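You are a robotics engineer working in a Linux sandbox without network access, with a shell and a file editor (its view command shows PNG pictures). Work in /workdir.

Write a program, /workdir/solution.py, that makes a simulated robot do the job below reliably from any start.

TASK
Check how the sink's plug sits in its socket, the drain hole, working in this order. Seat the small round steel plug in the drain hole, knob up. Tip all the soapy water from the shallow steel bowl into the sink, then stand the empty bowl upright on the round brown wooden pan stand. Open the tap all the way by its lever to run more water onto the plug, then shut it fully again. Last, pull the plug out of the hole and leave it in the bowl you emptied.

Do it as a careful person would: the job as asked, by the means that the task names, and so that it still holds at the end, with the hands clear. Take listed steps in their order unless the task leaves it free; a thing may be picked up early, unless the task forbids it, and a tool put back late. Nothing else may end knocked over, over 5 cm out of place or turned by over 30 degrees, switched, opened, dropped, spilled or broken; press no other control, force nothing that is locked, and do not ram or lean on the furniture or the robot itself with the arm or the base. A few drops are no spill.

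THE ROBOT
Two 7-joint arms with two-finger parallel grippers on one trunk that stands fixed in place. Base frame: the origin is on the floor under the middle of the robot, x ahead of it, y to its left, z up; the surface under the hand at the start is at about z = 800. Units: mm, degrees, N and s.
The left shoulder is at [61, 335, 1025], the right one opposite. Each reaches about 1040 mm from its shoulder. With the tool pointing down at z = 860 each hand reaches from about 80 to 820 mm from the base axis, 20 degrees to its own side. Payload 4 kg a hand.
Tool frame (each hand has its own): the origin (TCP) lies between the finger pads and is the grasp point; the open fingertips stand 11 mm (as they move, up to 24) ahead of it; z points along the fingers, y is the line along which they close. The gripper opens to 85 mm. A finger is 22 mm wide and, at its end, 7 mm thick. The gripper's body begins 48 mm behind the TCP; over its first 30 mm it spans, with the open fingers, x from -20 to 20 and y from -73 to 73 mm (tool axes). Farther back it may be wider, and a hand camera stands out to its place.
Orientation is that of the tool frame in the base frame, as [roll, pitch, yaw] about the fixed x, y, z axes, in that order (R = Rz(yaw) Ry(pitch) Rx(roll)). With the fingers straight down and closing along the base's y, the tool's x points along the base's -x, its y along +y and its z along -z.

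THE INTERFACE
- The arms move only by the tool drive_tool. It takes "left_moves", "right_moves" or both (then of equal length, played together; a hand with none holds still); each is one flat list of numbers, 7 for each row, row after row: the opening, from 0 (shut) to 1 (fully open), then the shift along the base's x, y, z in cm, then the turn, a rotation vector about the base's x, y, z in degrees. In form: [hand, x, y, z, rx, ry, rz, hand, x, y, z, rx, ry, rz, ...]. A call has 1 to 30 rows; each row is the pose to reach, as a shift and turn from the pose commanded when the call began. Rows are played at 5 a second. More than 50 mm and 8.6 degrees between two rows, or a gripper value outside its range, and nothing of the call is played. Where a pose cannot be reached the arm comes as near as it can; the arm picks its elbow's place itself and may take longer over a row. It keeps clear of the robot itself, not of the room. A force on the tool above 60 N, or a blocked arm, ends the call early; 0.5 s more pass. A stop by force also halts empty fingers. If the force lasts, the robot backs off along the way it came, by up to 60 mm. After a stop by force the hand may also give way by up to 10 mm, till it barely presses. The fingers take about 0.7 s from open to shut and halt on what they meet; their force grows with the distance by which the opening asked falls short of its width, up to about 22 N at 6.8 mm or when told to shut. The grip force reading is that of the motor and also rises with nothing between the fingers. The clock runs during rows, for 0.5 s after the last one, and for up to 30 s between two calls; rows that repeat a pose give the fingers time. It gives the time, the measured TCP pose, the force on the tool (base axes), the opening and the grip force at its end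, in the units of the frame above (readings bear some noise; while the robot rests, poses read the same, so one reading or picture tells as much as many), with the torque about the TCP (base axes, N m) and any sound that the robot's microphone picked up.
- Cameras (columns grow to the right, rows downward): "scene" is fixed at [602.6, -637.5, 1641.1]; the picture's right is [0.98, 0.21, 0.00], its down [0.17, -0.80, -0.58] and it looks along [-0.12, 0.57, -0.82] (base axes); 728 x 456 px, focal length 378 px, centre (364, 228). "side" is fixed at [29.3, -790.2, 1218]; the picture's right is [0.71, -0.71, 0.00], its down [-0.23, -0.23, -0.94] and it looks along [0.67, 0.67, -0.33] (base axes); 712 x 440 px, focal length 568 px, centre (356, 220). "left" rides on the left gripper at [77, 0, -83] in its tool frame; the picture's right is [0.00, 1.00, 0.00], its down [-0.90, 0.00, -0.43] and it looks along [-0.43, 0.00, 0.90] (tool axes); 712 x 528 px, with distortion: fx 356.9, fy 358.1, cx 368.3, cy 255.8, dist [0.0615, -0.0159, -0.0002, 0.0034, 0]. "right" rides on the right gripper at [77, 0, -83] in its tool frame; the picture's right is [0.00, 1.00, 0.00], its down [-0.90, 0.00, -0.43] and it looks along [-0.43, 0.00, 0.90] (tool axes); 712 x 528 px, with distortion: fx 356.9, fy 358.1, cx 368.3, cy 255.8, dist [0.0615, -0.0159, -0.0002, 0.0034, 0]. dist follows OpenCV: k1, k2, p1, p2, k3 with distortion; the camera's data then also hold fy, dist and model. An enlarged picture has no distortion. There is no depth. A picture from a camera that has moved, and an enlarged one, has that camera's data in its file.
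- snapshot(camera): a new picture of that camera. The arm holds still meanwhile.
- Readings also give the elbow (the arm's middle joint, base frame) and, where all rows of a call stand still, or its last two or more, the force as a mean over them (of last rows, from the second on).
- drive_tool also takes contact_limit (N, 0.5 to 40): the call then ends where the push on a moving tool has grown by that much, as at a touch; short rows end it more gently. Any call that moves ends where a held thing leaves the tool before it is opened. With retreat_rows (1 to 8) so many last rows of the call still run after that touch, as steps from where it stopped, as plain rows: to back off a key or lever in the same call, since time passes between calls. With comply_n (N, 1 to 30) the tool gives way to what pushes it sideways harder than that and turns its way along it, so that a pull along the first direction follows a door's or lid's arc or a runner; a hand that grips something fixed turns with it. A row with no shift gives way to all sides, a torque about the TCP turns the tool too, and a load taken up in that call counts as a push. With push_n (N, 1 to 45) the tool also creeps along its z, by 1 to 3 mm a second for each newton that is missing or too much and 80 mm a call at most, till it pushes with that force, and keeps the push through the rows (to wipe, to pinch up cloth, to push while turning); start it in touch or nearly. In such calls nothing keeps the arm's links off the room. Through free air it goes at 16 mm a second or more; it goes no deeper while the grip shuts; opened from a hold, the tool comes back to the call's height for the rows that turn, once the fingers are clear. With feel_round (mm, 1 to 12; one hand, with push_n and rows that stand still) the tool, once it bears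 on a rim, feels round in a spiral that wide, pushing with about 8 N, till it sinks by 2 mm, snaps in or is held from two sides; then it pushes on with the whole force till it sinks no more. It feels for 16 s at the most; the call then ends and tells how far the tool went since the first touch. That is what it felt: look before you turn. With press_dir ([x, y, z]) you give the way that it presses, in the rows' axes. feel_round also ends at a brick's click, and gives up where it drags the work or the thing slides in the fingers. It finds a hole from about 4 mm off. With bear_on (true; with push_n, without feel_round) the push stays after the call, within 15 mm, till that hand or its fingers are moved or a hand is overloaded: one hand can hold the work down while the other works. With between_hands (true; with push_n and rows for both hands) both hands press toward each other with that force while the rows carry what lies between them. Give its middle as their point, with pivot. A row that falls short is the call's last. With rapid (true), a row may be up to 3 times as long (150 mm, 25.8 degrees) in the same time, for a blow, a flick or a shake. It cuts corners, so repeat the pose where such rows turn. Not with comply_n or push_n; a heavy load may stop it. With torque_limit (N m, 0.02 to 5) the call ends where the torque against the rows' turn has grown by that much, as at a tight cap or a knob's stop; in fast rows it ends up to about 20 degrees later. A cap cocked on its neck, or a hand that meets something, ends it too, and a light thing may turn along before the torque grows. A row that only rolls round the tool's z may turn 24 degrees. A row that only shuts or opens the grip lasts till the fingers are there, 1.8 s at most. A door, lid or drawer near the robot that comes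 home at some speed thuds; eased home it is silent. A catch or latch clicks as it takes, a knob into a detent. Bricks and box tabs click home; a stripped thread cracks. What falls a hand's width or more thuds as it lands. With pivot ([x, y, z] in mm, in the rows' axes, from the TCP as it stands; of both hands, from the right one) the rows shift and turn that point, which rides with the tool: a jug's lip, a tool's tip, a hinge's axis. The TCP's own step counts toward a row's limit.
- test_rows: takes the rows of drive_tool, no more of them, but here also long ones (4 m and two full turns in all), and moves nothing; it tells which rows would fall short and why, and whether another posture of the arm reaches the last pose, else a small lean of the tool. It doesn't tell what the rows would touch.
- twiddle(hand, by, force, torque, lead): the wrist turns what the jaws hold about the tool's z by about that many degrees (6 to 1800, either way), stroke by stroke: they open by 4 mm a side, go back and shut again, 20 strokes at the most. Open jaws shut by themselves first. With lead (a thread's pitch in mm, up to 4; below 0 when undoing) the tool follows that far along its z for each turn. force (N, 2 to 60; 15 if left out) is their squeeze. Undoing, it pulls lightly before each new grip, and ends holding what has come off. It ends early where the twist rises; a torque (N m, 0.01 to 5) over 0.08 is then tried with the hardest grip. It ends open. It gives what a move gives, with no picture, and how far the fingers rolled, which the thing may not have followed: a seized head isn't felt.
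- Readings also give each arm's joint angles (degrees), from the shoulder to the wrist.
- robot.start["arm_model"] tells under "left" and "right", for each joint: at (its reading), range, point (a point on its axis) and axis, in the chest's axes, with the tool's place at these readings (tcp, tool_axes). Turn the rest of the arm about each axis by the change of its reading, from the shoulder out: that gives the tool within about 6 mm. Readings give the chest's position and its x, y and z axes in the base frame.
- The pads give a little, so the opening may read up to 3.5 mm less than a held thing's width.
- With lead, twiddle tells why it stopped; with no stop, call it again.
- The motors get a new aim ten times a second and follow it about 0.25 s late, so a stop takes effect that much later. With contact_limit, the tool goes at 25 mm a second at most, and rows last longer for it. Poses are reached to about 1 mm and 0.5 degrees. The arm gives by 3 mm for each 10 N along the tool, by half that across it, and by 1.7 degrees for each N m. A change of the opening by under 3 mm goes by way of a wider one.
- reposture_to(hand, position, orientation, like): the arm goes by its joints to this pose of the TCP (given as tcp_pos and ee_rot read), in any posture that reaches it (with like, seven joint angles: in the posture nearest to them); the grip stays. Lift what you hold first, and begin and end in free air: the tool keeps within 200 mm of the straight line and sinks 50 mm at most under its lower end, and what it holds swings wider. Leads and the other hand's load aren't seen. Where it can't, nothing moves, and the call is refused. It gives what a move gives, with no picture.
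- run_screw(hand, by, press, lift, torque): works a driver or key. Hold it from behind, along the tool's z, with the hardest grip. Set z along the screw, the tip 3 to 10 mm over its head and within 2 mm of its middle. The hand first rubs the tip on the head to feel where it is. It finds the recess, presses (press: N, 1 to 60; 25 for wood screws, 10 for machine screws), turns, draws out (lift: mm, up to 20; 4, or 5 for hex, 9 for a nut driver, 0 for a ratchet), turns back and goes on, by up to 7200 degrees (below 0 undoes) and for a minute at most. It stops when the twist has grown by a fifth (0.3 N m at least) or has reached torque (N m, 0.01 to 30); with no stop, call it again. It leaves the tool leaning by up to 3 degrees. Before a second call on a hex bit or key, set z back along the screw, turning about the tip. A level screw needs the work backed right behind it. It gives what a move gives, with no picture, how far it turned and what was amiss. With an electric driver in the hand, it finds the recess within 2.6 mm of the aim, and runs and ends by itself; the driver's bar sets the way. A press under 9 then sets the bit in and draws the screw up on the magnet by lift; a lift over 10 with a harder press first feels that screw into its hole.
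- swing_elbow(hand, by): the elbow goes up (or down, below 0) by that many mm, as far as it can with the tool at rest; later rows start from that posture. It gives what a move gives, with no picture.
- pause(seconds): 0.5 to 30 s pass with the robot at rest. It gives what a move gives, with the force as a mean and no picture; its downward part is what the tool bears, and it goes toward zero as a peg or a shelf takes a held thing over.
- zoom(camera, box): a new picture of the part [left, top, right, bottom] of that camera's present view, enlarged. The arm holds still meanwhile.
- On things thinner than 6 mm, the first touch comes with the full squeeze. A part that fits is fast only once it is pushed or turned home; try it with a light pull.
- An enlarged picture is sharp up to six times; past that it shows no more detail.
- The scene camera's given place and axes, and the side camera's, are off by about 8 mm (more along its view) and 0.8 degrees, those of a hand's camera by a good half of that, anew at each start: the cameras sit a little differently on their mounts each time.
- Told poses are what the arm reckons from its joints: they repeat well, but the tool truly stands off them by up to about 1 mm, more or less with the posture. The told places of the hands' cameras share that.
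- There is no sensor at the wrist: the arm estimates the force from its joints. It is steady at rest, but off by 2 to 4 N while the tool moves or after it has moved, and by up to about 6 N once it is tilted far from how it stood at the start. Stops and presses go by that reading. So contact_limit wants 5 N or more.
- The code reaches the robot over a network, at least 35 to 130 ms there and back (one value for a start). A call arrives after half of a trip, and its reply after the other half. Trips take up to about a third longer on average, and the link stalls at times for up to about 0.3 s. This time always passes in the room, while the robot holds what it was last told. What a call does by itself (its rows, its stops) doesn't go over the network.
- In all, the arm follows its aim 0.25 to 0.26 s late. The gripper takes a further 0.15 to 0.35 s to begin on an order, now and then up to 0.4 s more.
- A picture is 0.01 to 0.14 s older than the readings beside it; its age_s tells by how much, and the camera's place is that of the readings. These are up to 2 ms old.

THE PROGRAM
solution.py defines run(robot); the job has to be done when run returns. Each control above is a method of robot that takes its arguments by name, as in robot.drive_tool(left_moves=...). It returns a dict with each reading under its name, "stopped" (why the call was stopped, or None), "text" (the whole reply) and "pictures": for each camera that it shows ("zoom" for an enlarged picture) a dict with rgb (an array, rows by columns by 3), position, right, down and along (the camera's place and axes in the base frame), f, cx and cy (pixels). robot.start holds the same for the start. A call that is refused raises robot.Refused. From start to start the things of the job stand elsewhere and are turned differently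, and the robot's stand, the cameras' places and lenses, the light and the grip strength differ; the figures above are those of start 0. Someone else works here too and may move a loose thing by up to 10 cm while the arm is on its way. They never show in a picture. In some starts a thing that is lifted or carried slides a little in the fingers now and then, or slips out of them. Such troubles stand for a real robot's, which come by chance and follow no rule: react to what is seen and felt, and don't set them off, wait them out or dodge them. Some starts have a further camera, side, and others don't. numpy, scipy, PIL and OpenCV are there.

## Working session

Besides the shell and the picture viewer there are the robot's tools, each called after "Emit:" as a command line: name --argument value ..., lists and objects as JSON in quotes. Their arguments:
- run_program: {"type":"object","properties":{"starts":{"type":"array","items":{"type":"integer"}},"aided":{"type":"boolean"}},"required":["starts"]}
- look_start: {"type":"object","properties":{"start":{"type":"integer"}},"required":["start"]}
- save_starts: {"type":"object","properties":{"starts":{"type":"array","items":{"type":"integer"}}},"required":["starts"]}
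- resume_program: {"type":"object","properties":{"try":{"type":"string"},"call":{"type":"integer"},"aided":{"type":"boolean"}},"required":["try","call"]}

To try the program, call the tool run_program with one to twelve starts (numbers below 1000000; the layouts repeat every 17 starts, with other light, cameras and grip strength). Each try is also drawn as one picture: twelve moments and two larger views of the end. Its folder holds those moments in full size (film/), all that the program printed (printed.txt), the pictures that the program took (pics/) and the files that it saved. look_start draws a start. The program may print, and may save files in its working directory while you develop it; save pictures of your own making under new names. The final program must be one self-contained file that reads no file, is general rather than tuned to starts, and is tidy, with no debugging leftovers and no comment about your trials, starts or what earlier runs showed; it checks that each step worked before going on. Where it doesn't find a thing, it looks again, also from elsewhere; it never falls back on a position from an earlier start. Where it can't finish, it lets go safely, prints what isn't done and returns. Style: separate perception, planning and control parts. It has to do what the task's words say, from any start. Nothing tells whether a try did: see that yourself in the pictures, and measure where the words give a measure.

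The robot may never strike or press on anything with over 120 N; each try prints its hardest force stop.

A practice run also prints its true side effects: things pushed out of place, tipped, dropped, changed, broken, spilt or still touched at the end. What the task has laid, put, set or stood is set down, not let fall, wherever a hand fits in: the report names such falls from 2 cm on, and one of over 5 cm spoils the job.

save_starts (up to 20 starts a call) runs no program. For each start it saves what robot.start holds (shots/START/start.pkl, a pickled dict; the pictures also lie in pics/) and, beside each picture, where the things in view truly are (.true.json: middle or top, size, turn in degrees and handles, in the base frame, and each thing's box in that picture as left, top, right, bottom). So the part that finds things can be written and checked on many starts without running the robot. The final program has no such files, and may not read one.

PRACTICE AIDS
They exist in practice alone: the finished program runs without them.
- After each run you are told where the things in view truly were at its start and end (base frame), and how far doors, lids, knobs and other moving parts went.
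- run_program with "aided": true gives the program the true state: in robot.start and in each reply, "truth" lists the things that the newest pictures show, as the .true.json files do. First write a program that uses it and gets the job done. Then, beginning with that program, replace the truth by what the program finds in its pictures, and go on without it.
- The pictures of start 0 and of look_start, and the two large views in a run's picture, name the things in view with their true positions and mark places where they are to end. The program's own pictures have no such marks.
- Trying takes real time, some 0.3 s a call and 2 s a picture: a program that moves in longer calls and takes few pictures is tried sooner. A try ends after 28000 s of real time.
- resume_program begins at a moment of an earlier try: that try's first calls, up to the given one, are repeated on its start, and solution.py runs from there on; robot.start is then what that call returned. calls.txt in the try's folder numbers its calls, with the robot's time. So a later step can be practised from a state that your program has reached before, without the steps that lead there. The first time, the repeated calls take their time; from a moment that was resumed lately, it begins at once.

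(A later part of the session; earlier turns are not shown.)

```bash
        for pose in way_of(option)[:legs]:
            self.move(arm, [pose], ignore=ignore, **pace)
        return option

    def swing(self, arm, options, way_of, ignore=()):
        """Choose among ways, and swing the empty hand to where it begins. Returns the option."""
        option, joints = self.planner.choose_with_posture(arm, options, way_of, ignore)
        stopped = arm.swing(way_of(option)[0], joints)
        if stopped:
            raise Trouble(f"the {arm.hand} arm fell short ({stopped})")
        return option

    def set_out(self, arm, options, way_of, ignore=()):
        """Swing an arm out to work; the other one rests meanwhile."""
        if self.active not in (None, arm):
            self.rest(self.active)
        self.active = arm
        return self.swing(arm, options, way_of, ignore)

    def rest_pose(self, arm):
        """High beside the basin, the camera looking down on that side of the counter."""
        return camera_over(self.room.sink.to_world([-70.0, arm.side * 290.0, SINK_DEPTH]), 440.0, -arm.side * 5.0)

    def rest(self, arm):
        """Go to the rest pose, first backing out of wherever the hand is if need be."""
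        goal = self.rest_pose(arm)
        if length(arm.pose.p - goal.p) > 5.0 or length(turn_between(arm.pose.R, goal.R)) > 2.0:
            for _ in range(4):
                try:
                    self.swing(arm, [goal], lambda pose: [pose])
                    break
                except Trouble:
                    self.back_off(arm)
            else:
                raise Trouble(f"the {arm.hand} arm cannot get clear")
        if self.active is arm:
            self.active = None

    def back_off(self, arm, distance=70.0):
        pose = arm.pose
        back, aside = -pose.R[:, 2], np.array([0.0, arm.side, 0.0])
        ways = [UP, back, (UP + aside) / 1.4, (back + aside) / 1.4, aside, np.array([-1.0, 0.0, 0.0])]
        self.move_by_best(arm, range(len(ways)), lambda k: [pose.shifted(ways[k] * distance)], 1,
                          ignore=("bowl",), speed=100.0)

    def take(self, arm, grip, hold):
        """Creep to a grip pose and close the fingers on a thing."""
        if arm.press([grip], TOUCH + 2.0) and length(arm.pose.p - grip.p) > 4.0:
            raise Trouble(f"the fingers met something on their way to the {hold.name}")
        arm.grip(0.0)
        if not hold.least < arm.width < hold.most:
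            arm.grip(hold.opening)
            raise Trouble(f"the fingers missed the {hold.name}")
        self.held, self.trail = hold, []

    def check_hold(self, arm):
        if self.held and arm.width < self.held.least:
            name = self.held.name
            self.release(arm)
            raise Trouble(f"the {name} slipped out of the fingers")

    def release(self, arm):
        hold, self.held = self.held, None
        arm.grip(hold.opening)

    def set_down(self, arm, grip):
        """Lower what is held until it bears, and let go. It may have slid down in the fingers."""
        touched_at = np.inf
        for _ in range(4):
            touched = arm.press([grip.raised(-18.0)], TOUCH)
            self.check_hold(arm)
            height = arm.pose.p[2] - grip.p[2]
            if not touched:
                raise Trouble(f"there is nothing under the {self.held.name}")
            if height < 4.0 or height > touched_at - 2.0:
                break
            touched_at = height
        self.release(arm)

    def clear_away(self):
        """Take what is held back to where it came from, let go, and rest the arm."""
        arm = self.active
        if arm is None:
            return
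        if self.held in (KNOB, RIM) and self.trail:
            home, *trail = self.trail
            for pose in trail[::-1]:
                if arm.glide([pose], 80.0, 20.0):
                    break
            arm.press([Pose(arm.pose.p, home.R).raised(-300.0)], TOUCH)
        if self.held:
            self.release(arm)
        self.back_off(arm)
        self.rest(arm)


class Job:
    """The steps. Each looks at how things stand, acts, and raises Trouble unless it worked."""

    def __init__(self, robot):
        self.hands = Hands(robot)
        self.arms, self.room = self.hands.arms, self.hands.room
        self.sink_views = [(hand, View(robot.start["pictures"][hand], NO_SHIFT, arm.pose, arm.width))
                           for hand, arm in self.arms.items()]
        self.bowl = self.stand = None
        self.bowl_is_empty = self.tap_was_open = False
        self.lever_angle = 0.0

    @property
    def sink(self):
        return self.room.sink

    # ---- looking around ----

    def survey(self):
        """Find the sink, and by it how the hands' cameras sit."""
        self.place_sink_roughly()
        for arm in self.arms.values():
            self.hands.rest(arm)
            self.sink_views.append((arm.hand, arm.look()))
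        if not self.place_sink_roughly():
            raise Trouble("the sink is nowhere to be seen")
        finger_views = []
        for arm in self.arms.values():
            headings = headings_near(-arm.side * (45.0 + 2.0 * len(self.sink_views) % 12), 15.0)
            self.hands.set_out(arm, headings, lambda heading: [camera_over(self.sink.p, 440.0, heading, lean=45.0)])
            finger_views.append((arm.hand, arm.look()))
            self.hands.rest(arm)
        self.sink_views += finger_views
        result = survey_sink(self.sink_views, finger_views, self.sink.p)
        if result is None:
            raise Trouble("the pictures of the sink do not agree")
        self.room.sink, mounts = result
        for hand, arm in self.arms.items():
            arm.mount = mounts[hand]

    def place_sink_roughly(self):
        drain = rough_sink([view for _, view in self.sink_views[-4:]])
        if drain is not None:
            self.room.sink = sink_pose([*drain, 0.0])
        return drain is not None

    def counter_views(self, first_side):
        """Views of the counter: from the rest poses, then from further places."""
        sides = [self.hands.arm_for(self.sink.to_world([0.0, s, 0.0])) for s in (first_side, -first_side)]
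        for arm in sides:
            self.hands.rest(arm)
            view = arm.look()
            self.note_bottle(view)
            yield view
        for arm in sides:
            for x in (-200.0, 60.0):
                spot = self.sink.to_world([x, arm.side * 340.0, SINK_DEPTH])
                try:
                    self.hands.set_out(arm, headings_near(0.0, 90.0, 30.0),
                                       lambda heading: [camera_over(spot, 400.0, heading)])
                except Trouble:
                    continue
                yield arm.look()
            self.hands.rest(arm)

    def note_bottle(self, view):
        bottle = bottle_on_counter(view, self.sink)
        if bottle is not None:
            self.room.put("bottle", bottle, BOTTLE_R, BOTTLE_H)

    def search_counter(self, name, find, first_side):
        for view in self.counter_views(first_side):
            place = find(view)
            if place is not None:
                return place
        raise Trouble(f"the {name} is nowhere to be seen")

    def note_bowl(self, bowl):
        self.bowl = bowl
        self.room.put("bowl", bowl, BOWL_R, BOWL_H)

    def drain_headings(self, arm):
        return headings_near(bearing(self.sink.p - arm.model.shoulder) - 5.0 * arm.side, 30.0, 10.0)

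    def look_into_basin(self, arm):
        self.hands.set_out(arm, self.drain_headings(arm), lambda heading: plug_way(self.sink.p, heading, 1.0))
        return arm.look()

    # ---- the plug ----

    def find_plug(self):
        def on_counter(view):
            return plug_on_counter(view, self.sink)

        for count, view in enumerate(self.counter_views(1.0), 1):
            plug = on_counter(view)
            if plug is None and count == 2:
                plug = plug_in_basin(self.look_into_basin(self.arms["left"]), self.sink)
            if plug is not None:
                return plug
        raise Trouble("the plug is nowhere to be seen")

    def spot_plug(self, view, expected):
        """The plug near where it was seen last."""
        if not in_basin(self.sink, expected):
            return plug_on_counter(view, self.sink)
        plug = plug_on_drain(view, self.sink) if flat_distance(expected, self.sink.p) < 20.0 else None
        return plug_in_basin(view, self.sink) if plug is None else plug

    def take_plug(self, arm, plug, onward):
        """Go to the plug, following it if it is moved, and lift it by its knob.

        onward gives, from the way down, the poses that are to follow. Returns the way down.
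        """
        for _ in range(4):
            facing = bearing(plug - arm.model.shoulder) - 5.0 * arm.side
            options = [(heading, slant) for heading in headings_near(facing, 165.0) for slant in (1.0, 0.0)]
            arm.opening = KNOB.opening
            option = self.hands.set_out(arm, options, lambda o: plug_way(plug, *o) + onward(plug_way(plug, *o)))
            way = plug_way(plug, *option)
            self.hands.move(arm, [way[1]])
            seen = self.spot_plug(arm.look(), plug)
            if seen is not None and flat_distance(seen, plug) < 12.0:
                return self.lift_plug(arm, seen, option)
            self.hands.move(arm, [way[0]])
            plug = self.spot_plug(arm.look(), plug)
            if plug is None:
                break
        raise Trouble("the plug is no longer where it was")

    def lift_plug(self, arm, plug, option):
        way = plug_way(plug, *option)
        self.hands.move(arm, [way[2]], speed=90.0)
        self.hands.take(arm, way[3], KNOB)
        self.hands.move(arm, [way[3].raised(CARRY_HEIGHT)], speed=50.0)
        return way

    def seat_plug(self):
        plug = self.find_plug()
        arm, drain = self.hands.arm_for(plug), self.sink.p
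        headings, first = self.drain_headings(arm), 1 if in_basin(self.sink, plug) else 0
        self.take_plug(arm, plug, lambda way: [way[2], *plug_way(drain, headings[0], 1.0)[first:]])
        heading = self.hands.move_by_best(arm, headings, lambda h: plug_way(drain, h, 1.0)[first:], 2 - first, speed=140.0)
        for _ in range(4):
            far, near, above, grip = plug_way(drain, heading, 1.0)
            self.hands.move(arm, [above], speed=90.0)
            self.hands.set_down(arm, grip)
            self.hands.move(arm, [above, near], speed=90.0)
            view = arm.look()
            plug, drain = plug_on_drain(view, self.sink), drain_middle(view, self.sink)
            if plug is None:
                raise Trouble("the plug is not on the drain")
            if flat_distance(plug, drain) < SEATED:
                self.hands.move(arm, [far])
                return self.hands.rest(arm)
            self.lift_plug(arm, plug, (heading, 1.0))
        raise Trouble("the plug does not come to sit in the middle of the drain")

    def stow_plug(self):
        arm = self.hands.arm_for(self.bowl)
        self.find_bowl()
        floor = self.bowl + UP * BOWL_FLOOR
        plug = self.spot_plug(self.look_into_basin(arm), self.sink.p)
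        if plug is None:
            self.hands.rest(arm)
            if self.plug_lies_in_bowl(arm):
                return self.hands.rest(arm)
            plug = self.find_plug()
        headings = headings_near(-10.0 * arm.side, 60.0)
        way = self.take_plug(arm, plug, lambda down: [down[1], down[0], down[0].raised(70.0)])
        for pose in (way[1], way[0], way[0].raised(70.0)):
            self.hands.move(arm, [pose], speed=140.0)
        heading = self.hands.move_by_best(arm, headings, lambda h: [knob_grip(floor, h).raised(rise) for rise in (140.0, 0.0)],
                                          1, ignore=("bowl",), speed=150.0)
        bowl = bowl_at(arm.look(), places_around(self.bowl, 130.0, 5.0))
        if bowl is not None:
            self.note_bowl(bowl)
        grip = knob_grip(self.bowl + UP * BOWL_FLOOR, heading)
        self.hands.move(arm, [grip.raised(85.0), grip.raised(22.0)], speed=90.0, ignore=("bowl",))
        self.hands.set_down(arm, grip)
        self.hands.move(arm, [grip.raised(140.0)], speed=120.0, ignore=("bowl",))
        if not self.plug_lies_in_bowl(arm):
            raise Trouble("the plug is not in the bowl")
        self.hands.rest(arm)

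    def plug_lies_in_bowl(self, arm):
        floor = self.bowl + UP * BOWL_FLOOR
        if flat_distance(arm.pose.p, floor) > 30.0:
            self.hands.set_out(arm, headings_near(-10.0 * arm.side, 60.0), lambda h: [knob_grip(floor, h).raised(140.0)])
        return plug_in_bowl(arm.look(), self.bowl) is not None

    # ---- the bowl ----

    def bowl_places(self):
        """Where the bowl may stand: on the counter, or on the stand."""
        places = counter_places(self.sink, 5.0)
        if self.stand is not None:
            places[np.linalg.norm((places - self.stand)[:, :2], axis=1) < STAND_R, 2] += STAND_H
        return places

    def find_bowl(self):
        self.note_bowl(self.search_counter("bowl", lambda view: bowl_at(view, self.bowl_places()), -1.0))

    def find_stand(self):
        """Look for the stand; once the bowl has been set on it, it may be hidden."""
        if self.stand is None or flat_distance(self.stand, self.bowl) > BOWL_R + STAND_R:
            self.stand = self.search_counter("stand", lambda view: stand_on_counter(view, self.sink), -1.0)

    def pour_headings(self, arm):
        return [-arm.side * heading for heading in (105.0, 120.0, 90.0)]

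    def take_bowl(self, arm):
        """Go to the bowl, following it if it is moved, and lift it by its wall."""
        sag = EMPTY_SAG if self.bowl_is_empty else FULL_SAG

        def whole_way(heading):
            grip = bowl_grip(self.bowl, heading, arm.side)
            onward = [] if self.bowl_is_empty else pour_way(self.sink, arm.side, self.pour_headings(arm)[0], sag)
            return [grip.raised(190.0), grip, grip.raised(CARRY_HEIGHT), *onward]

        arm.opening = RIM.opening
        for _ in range(4):
            first = -arm.side * (20.0 if self.bowl_is_empty else 75.0)
            heading = self.hands.set_out(arm, headings_near(first, 90.0), whole_way, ignore=("bowl",))
            planned, high = self.bowl, arm.pose
            self.hands.move(arm, [bowl_grip(planned, heading, arm.side).raised(90.0)])
            seen = bowl_at(arm.look(), self.bowl_places())
            if seen is not None and flat_distance(seen, planned) < 15.0:
                self.note_bowl(seen)
                grip = bowl_grip(seen, heading, arm.side)
                self.hands.move(arm, [grip.raised(48.0)], speed=90.0, ignore=("bowl",))
                self.hands.take(arm, grip, RIM)
                self.room.remove("bowl")
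                return self.hands.move(arm, [bowl_grip(seen, heading, arm.side, sag).raised(CARRY_HEIGHT)], 22.0, 5.0)
            self.hands.move(arm, [high], ignore=("bowl",))
            seen = bowl_at(arm.look(), self.bowl_places())
            if seen is None:
                break
            self.note_bowl(seen)
        raise Trouble("the bowl is no longer where it was")

    def pour(self, arm):
        """Tip the held bowl out over the basin; it must come back lighter."""
        heading = self.hands.move_by_best(arm, self.pour_headings(arm), lambda h: pour_way(self.sink, arm.side, h, FULL_SAG),
                                          1, speed=100.0, turn_rate=20.0)
        way = pour_way(self.sink, arm.side, heading, FULL_SAG)
        full = arm.weigh()
        for _ in range(2):
            self.hands.move(arm, way[1:4], turn_rate=14.0)
            self.hands.move(arm, way[4:], turn_rate=18.0)
            arm.weigh(2.5)
            self.hands.move(arm, way[-2::-1])
            if full - arm.weigh() > WATER_WEIGHT:
                break
        self.bowl_is_empty = True

    def stand_bowl(self, arm):
        place = bowl_place(self.sink, self.stand)

        def way_of(heading):
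            grip = bowl_grip(place, heading, arm.side, EMPTY_SAG)
            return [grip.raised(40.0), grip.raised(30.0), grip]

        self.hands.move(arm, [arm.pose.raised(max(way_of(0.0)[0].p[2] - arm.pose.p[2], 1.0))], speed=90.0)
        heading = self.hands.move_by_best(arm, headings_near(-20.0 * arm.side, 90.0), way_of, 1, speed=140.0)
        self.hands.set_down(arm, way_of(heading)[-1])
        self.note_bowl(place)
        self.hands.move(arm, [arm.pose.raised(150.0)], speed=100.0, ignore=("bowl",))

    def empty_bowl(self):
        self.find_bowl()
        self.find_stand()
        arm = self.hands.arm_for(self.bowl)
        for _ in range(3):
            self.take_bowl(arm)
            if not self.bowl_is_empty:
                self.pour(arm)
            self.stand_bowl(arm)
            if self.bowl_stands_well(arm):
                return self.hands.rest(arm)
        raise Trouble("the bowl does not come to stand on the middle of the stand")

    def bowl_stands_well(self, arm):
        view = arm.look()
        bowl = bowl_at(view, self.bowl_places())
        if bowl is None:
            raise Trouble("the bowl does not stand where it was set")
        self.note_bowl(bowl)
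        self.hands.rest(arm)
        for view in (view, arm.look()):
            stand = stand_beside_bowl(view, self.sink, bowl)
            if stand is not None and flat_distance(stand, self.stand) > ON_STAND:
                self.stand = stand
                break
        return flat_distance(bowl, bowl_place(self.sink, self.stand)) < ON_STAND

    # ---- the tap ----

    def run_tap(self):
        arm, watcher = self.arms["right"], self.arms["left"]

        def way_of(heading):
            grip = lever_grip(self.sink, heading, self.lever_angle)
            return ([grip.shifted(-grip.R[:, 2] * back) for back in (130.0, 35.0, 0.0)]
                    + [lever_grip(self.sink, heading, angle) for angle in (20.0, 45.0, 20.0, 0.0)])

        arm.opening = ROD.opening
        heading = self.hands.set_out(arm, [35.0, 40.0, 30.0, 25.0, 20.0], way_of)
        _, near, grip, *_ = way_of(heading)
        self.hands.move(arm, [near], speed=110.0)
        self.hands.take(arm, grip, ROD)
        try:
            if not self.tap_was_open:
                self.tap_was_open = self.turn_lever(arm, heading, LEVER_TRAVEL)
            running = stream_fit(watcher.look(), self.sink)
        finally:
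            is_shut = self.hands.held is ROD and self.turn_lever(arm, heading, 0.0)
        self.hands.release(arm)
        self.hands.move(arm, [arm.pose.shifted(-arm.pose.R[:, 2] * 130.0)], speed=90.0)
        self.hands.rest(arm)
        if not self.tap_was_open:
            raise Trouble("the lever did not go all the way")
        if not is_shut or stream_fit(watcher.look(), self.sink) > max(0.7 * running, 0.4):
            raise Trouble("the tap is not shut")

    def turn_lever(self, arm, heading, goal):
        """Turn the held lever against its stop at this end. True if the stop was felt there."""
        sign = 1.0 if goal > 0.0 else -1.0
        shut = lever_grip(self.sink, heading, 0.0)

        def hand_angle():
            return -float((self.sink.R.T @ turn_between(shut.R, arm.pose.R))[1])

        def arc(end):
            return [lever_grip(self.sink, heading, angle) for angle in np.linspace(hand_angle(), end, 6)[1:]]

        try:
            self.hands.move(arm, arc(goal - 2.0 * sign), turn_rate=28.0)
            for _ in range(3):
                touched = arm.press(arc(goal + 12.0 * sign), LEVER_STOP)
                self.hands.check_hold(arm)
                if sign * (hand_angle() - goal) > 1.0:
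                    return touched
            return False
        finally:
            self.lever_angle = float(np.clip(hand_angle() - 3.0 * sign, 0.0, LEVER_TRAVEL))


def run(robot):
    job = Job(robot)
    steps = [("find the sink", job.survey),
             ("seat the plug in the drain", job.seat_plug),
             ("tip the bowl out and stand it on the pan stand", job.empty_bowl),
             ("open the tap fully and shut it again", job.run_tap),
             ("pull the plug and leave it in the bowl", job.stow_plug)]
    failures = 0
    while steps and failures < ATTEMPTS:
        name, step = steps[0]
        try:
            step()
        except Trouble as trouble:
            failures += 1
            print(f"Trouble in the step '{name}': {trouble}")
            try:
                job.hands.clear_away()
            except Trouble as further:
                print(f"While getting clear: {further}")
        else:
            steps, failures = steps[1:], 0
    print("Not done: " + "; ".join(name for name, _ in steps) if steps else "The job is done.")
E
cat > dev/hook.py <<'E'


# ---- practice hook ----
import pickle, builtins, inspect, time, traceback
_OUT=open('out.txt','w'); _LOG=[]; _T={}; _S={'link':None}
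np.set_printoptions(precision=1,suppress=True,linewidth=200)
def _p(*a): builtins.print(f"[{_S['link'].readings['clock'] if _S['link'] else 0:.0f}]",*a,file=_OUT,flush=True)
def print(*a): _p('!!',*a); builtins.print(*a)
_call=Link.call
def _who():
    return next((f.function for f in inspect.stack(0)[2:] if isinstance(f.frame.f_locals.get('self'),Job)),'')
def call(self,tool,**kw):
    _S['link']=self; o=_call(self,tool,**kw)
    for th in o.get('truth',[]): _T[th['name']]=th
    if tool=='snapshot': _LOG.append((_who(),o['pictures'],{k:v for k,v in self.readings.items() if k not in('pictures','arm_model','truth')},dict(_T)))
    elif o.get('stopped'):
        h='left' if 'left_moves' in kw or kw.get('hand')=='left' else 'right'
        _p('stop' if 'contact_limit' in kw else '!! STOP',_who(),o['stopped'][:130] if 'contact_limit' not in kw else '',o[h+'_tcp_pos'],o[h+'_wrist_force'],o[h+'_grip_width'])
    if 'leant' in o.get('text','') or 'short' in o.get('text',''): _p('!! TEXT',_who(),[l for l in o['text'].split('\n') if 'leant' in l or 'short' in l])
    return o
Link.call=call
def _wrap(name,key=None):
    f=globals()[name]
    def g(*a,**k):
        r=f(*a,**k); t=_T.get(key); e=''
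        if t and isinstance(r,np.ndarray):
            c=np.array(t['centre'][:2]+[t['foot_top_z'][0]]) if 'foot_top_z' in t and 'top' not in t else np.array(t['top']); e=f'err {r-c}'
        if name=='survey_sink' and r: e=[r[0].p,round(bearing(r[0].R[:,0]),2)]+[np.r_[m.p,turn_between(np.eye(3),m.R)] for m in r[1].values()]; _S['cal']=r; _p(name,*e); return r
        _p(name,r,e); return r
    globals()[name]=g
for n,k in (('survey_sink',None),('plug_on_counter','plug'),('plug_in_basin','plug'),('plug_in_bowl','plug'),('plug_on_drain','plug'),('drain_middle','kitchen sink plug hole'),('bowl_at','steel bowl of soapy water'),('stand_on_counter','wooden pan stand'),('stand_beside_bowl','wooden pan stand'),('bottle_on_counter','washing-up liquid'),('stream_fit',None)): _wrap(n,k)
def _m(cls,name):
    f=getattr(cls,name)
    def g(self,*a,**k):
        t=time.process_time(); r=f(self,*a,**k); _p(name,_who(),r if name!='choose_with_posture' or not isinstance(r[0],Pose) else r[1],f'cpu {time.process_time()-t:.1f}' if cls is Planner else ''); return r
    setattr(cls,name,g)
_m(Planner,'choose'); _m(Planner,'choose_with_posture'); _m(Arm,'weigh'); _m(Job,'turn_lever')
_run=run
def run(robot):
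    for th in robot.start.get('truth',[]): _T[th['name']]=th
    _LOG.append(('start',robot.start['pictures'],{k:v for k,v in robot.start.items() if k!='pictures'},dict(_T)))
    try: _run(robot)
    except Exception: _p('!! CRASH',traceback.format_exc()); raise
    finally:
        pickle.dump([(t,{c:{k:v for k,v in p.items() if k!='rgb'}|{'png':cv2.imencode('.png',p['rgb'])[1]} for c,p in P.items()},o,T) for t,P,o,T in _LOG],open('log.pkl','wb'))
        if 'cal' in _S: pickle.dump((np.r_[_S['cal'][0].p,bearing(_S['cal'][0].R[:,0])],{h:np.r_[m.p,turn_between(np.eye(3),m.R)] for h,m in _S['cal'][1].items()}),open('cal.pkl','wb'))
E
cat > dev/mk.sh <<'E'
cd /workdir; cat src/0_head.py src/1_see.py src/2_plan.py src/3_control.py src/4_job.py > dev/lib.py
if [ "$1" = dev ]; then cat dev/lib.py dev/hook.py > solution.py; fi
if [ "$1" = final ]; then cp dev/lib.py solution.py; fi
E
sh dev/mk.sh dev; cd dev; python - <<'E'
from lg import *
cal=pk('cal.pkl')
for k in RUNS:
    if k==(7,1): continue
    sink,M=cal[k]; out=[]
    for e in log(*k):
        c=list(e[1])[0]
        if e[0] in('tap_off','tap_on','tap_off2'): out.append(f'{e[0]} {stream_fit(V(e,c,M[c]),sink):.2f}')
        if e[0]=='survey': b=bottle_on_counter(V(e,c,M[c]),sink); out.append(f'bottle {None if b is None else b-sink.p}')
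        if e[0] in('plug_carry0','seated','wet_far'): v=V(e,c,M[c]); out.append(f"{e[0]} {search([v],[DRAIN_OUTLINE],places_around(sink.p,3.,1.),4.5,1.).max():.2f}")
    print(k,*out,sep=' | ')
E
```

```text
(8, 1) | bottle [138.5 404.2 170. ] | bottle None | plug_carry0 0.61 | seated 0.04
(8, 2) | bottle [135.8 397.7 170. ] | bottle None | plug_carry0 0.65 | seated 0.04 | tap_off -0.03 | tap_on 0.51 | tap_off2 0.09 | wet_far 0.62
(8, 3) | bottle [101.9 371.8 170. ] | bottle None | plug_carry0 0.63 | seated 0.16 | tap_off -0.03 | tap_on 0.47 | tap_off2 0.12 | wet_far 0.59
(8, 5) | bottle [158.9 353.  170. ] | bottle None | plug_carry0 0.48 | seated -0.11
(8, 6) | bottle [ 86.1 371.7 170. ] | bottle None | plug_carry0 0.64 | seated 0.05 | tap_off -0.07 | tap_on 0.09 | tap_off2 0.02 | wet_far 0.65
(8, 7) | bottle [110.3 351.6 170. ] | bottle None | plug_carry0 0.65 | seated 0.02 | tap_off -0.00 | tap_on 0.39 | tap_off2 0.12 | wet_far 0.47
(8, 8) | bottle [ 84.4 370.  170. ] | bottle None | plug_carry0 0.75 | seated 0.27 | tap_off 0.04 | tap_on 0.45 | tap_off2 0.21 | wet_far 0.55
(8, 9) | bottle [ 88.1 369.1 170. ] | bottle None | plug_carry0 0.60 | seated 0.06
(7, 4) | bottle [170.5 351.3 170. ] | bottle None | plug_carry0 0.74 | seated 0.19 | tap_off 0.03 | tap_on 0.45 | tap_off2 0.15 | wet_far 0.46
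```

```bash
cd /workdir && ls && wc -l src/*.py dev/*.py && cat src/0_head.py
```

```text
dev
pics
runs
shots
solution.py
src
start0
view
   102 src/0_head.py
   364 src/1_see.py
   293 src/2_plan.py
   114 src/3_control.py
   521 src/4_job.py
   131 dev/aided_job.py
    78 dev/base.py
    20 dev/common.py
    31 dev/e1.py
    18 dev/e2.py
    37 dev/e3.py
    21 dev/e4.py
    32 dev/e5.py
    17 dev/e6.py
    11 dev/e7.py
    12 dev/e8.py
    29 dev/fake.py
    29 dev/fitw.py
    17 dev/fitw2.py
    27 dev/fitw3.py
    38 dev/fitw4.py
    31 dev/fitw5.py
    46 dev/hook.py
    24 dev/lg.py
  1394 dev/lib.py
     3 dev/s10.py
     9 dev/t.py
    17 dev/t_find.py
    11 dev/t_held.py
    22 dev/t_rad.py
    12 dev/t_seat.py
     8 dev/v.py
  3519 total
"""Sink plug check: seat the plug, tip the bowl out, run the tap, put the plug in the bowl.

Parts: geometry helpers, perception (pictures -> places), planning (places -> poses that
the arms can follow), control (poses -> robot calls) and the job itself.
Lengths are in mm and angles in degrees, in the robot's base frame unless said otherwise.
"""
import copy
from dataclasses import dataclass

import cv2
import numpy as np
from scipy.optimize import least_squares
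from scipy.spatial.transform import Rotation

# ======================================================================================
# Sizes of the things
# ======================================================================================

COUNTER_Z = 800.0                       # nominal height; the sink survey refines it

# The sink with its tap, in the sink's frame: origin on the drain, x towards the wall.
SINK_DEPTH = 170.0
SINK_RIM = (255.0, 268.0)               # half sizes of the outer edge
BASIN_MIDDLE_X, BASIN_HALF = -34.0, (185.0, 229.0)
DRAIN_RING_R, DRAIN_FLANGE_R = 28.5, 45.5
LEVER_PIVOT = np.array([205.0, -46.0, 222.0])
LEVER_HANDLE = np.array([205.0, -65.0, 306.0])
LEVER_SPLAY = 3.5                       # the rod leans away from the spout by this angle
LEVER_TRAVEL = 40.0
SPOUT_OUTLET = np.array([15.0, 0.0, 390.0])
SPOUT_ARC_R, SPOUT_ARC_Z = 95.0, 422.0
COUNTER_FRONT_X, BACK_WALL_X, SIDE_WALL_Y = -335.0, 273.0, 487.0
SHELF_CORNER = np.array([80.0, -490.0, 690.0])
NEXT_COUNTER = ((-540.0, 70.0), (-680.0, 330.0))    # beyond each y, things may stand this tall

PLUG_R, PLUG_TOP_R, PLUG_H = 33.5, 27.0, 9.0
KNOB_R, KNOB_Z = 10.0, 22.5
BOWL_R, BOWL_FOOT_R, BOWL_H, BOWL_FLOOR = 82.0, 72.0, 59.0, 4.0
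BOWL_FLARE = 8.0
STAND_R, STAND_H = 72.0, 13.0
BOTTLE_R, BOTTLE_H = 42.0, 225.0

HANDS = ("left", "right")
FULL_OPENING = 85.0
UP = np.array([0.0, 0.0, 1.0])


class Trouble(Exception):
    """A step cannot be done or did not work."""


# ======================================================================================
# Geometry helpers
# ======================================================================================

def turn(x=0.0, y=0.0, z=0.0):
    """Rotation matrix of a rotation vector."""
    return cv2.Rodrigues(np.radians([float(x), float(y), float(z)]))[0]


def turn_between(a, b):
    """Rotation vector that takes orientation a to orientation b."""
    return Rotation.from_matrix(b @ a.T).as_rotvec(degrees=True)


def length(v):
    return float(np.linalg.norm(v))


def flat_distance(a, b):
    return length((np.asarray(a) - b)[:2])


@dataclass(frozen=True)
class Pose:
    p: np.ndarray
    R: np.ndarray

    def __matmul__(self, other):
        return Pose(self.to_world(other.p), self.R @ other.R)

    def to_world(self, points):
        return np.asarray(points, float) @ self.R.T + self.p

    def to_local(self, points):
        return (np.asarray(points, float) - self.p) @ self.R

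    def inverse(self):
        return Pose(-self.p @ self.R, self.R.T)

    def shifted(self, shift):
        return Pose(self.p + shift, self.R)

    def raised(self, height):
        return self.shifted(UP * height)

    def turned(self, rotation, pivot):
        return Pose(pivot + rotation @ (self.p - pivot), rotation @ self.R)

    def towards(self, other, share):
        return Pose(self.p + (other.p - self.p) * share,
                    turn(*(turn_between(self.R, other.R) * share)) @ self.R)
```

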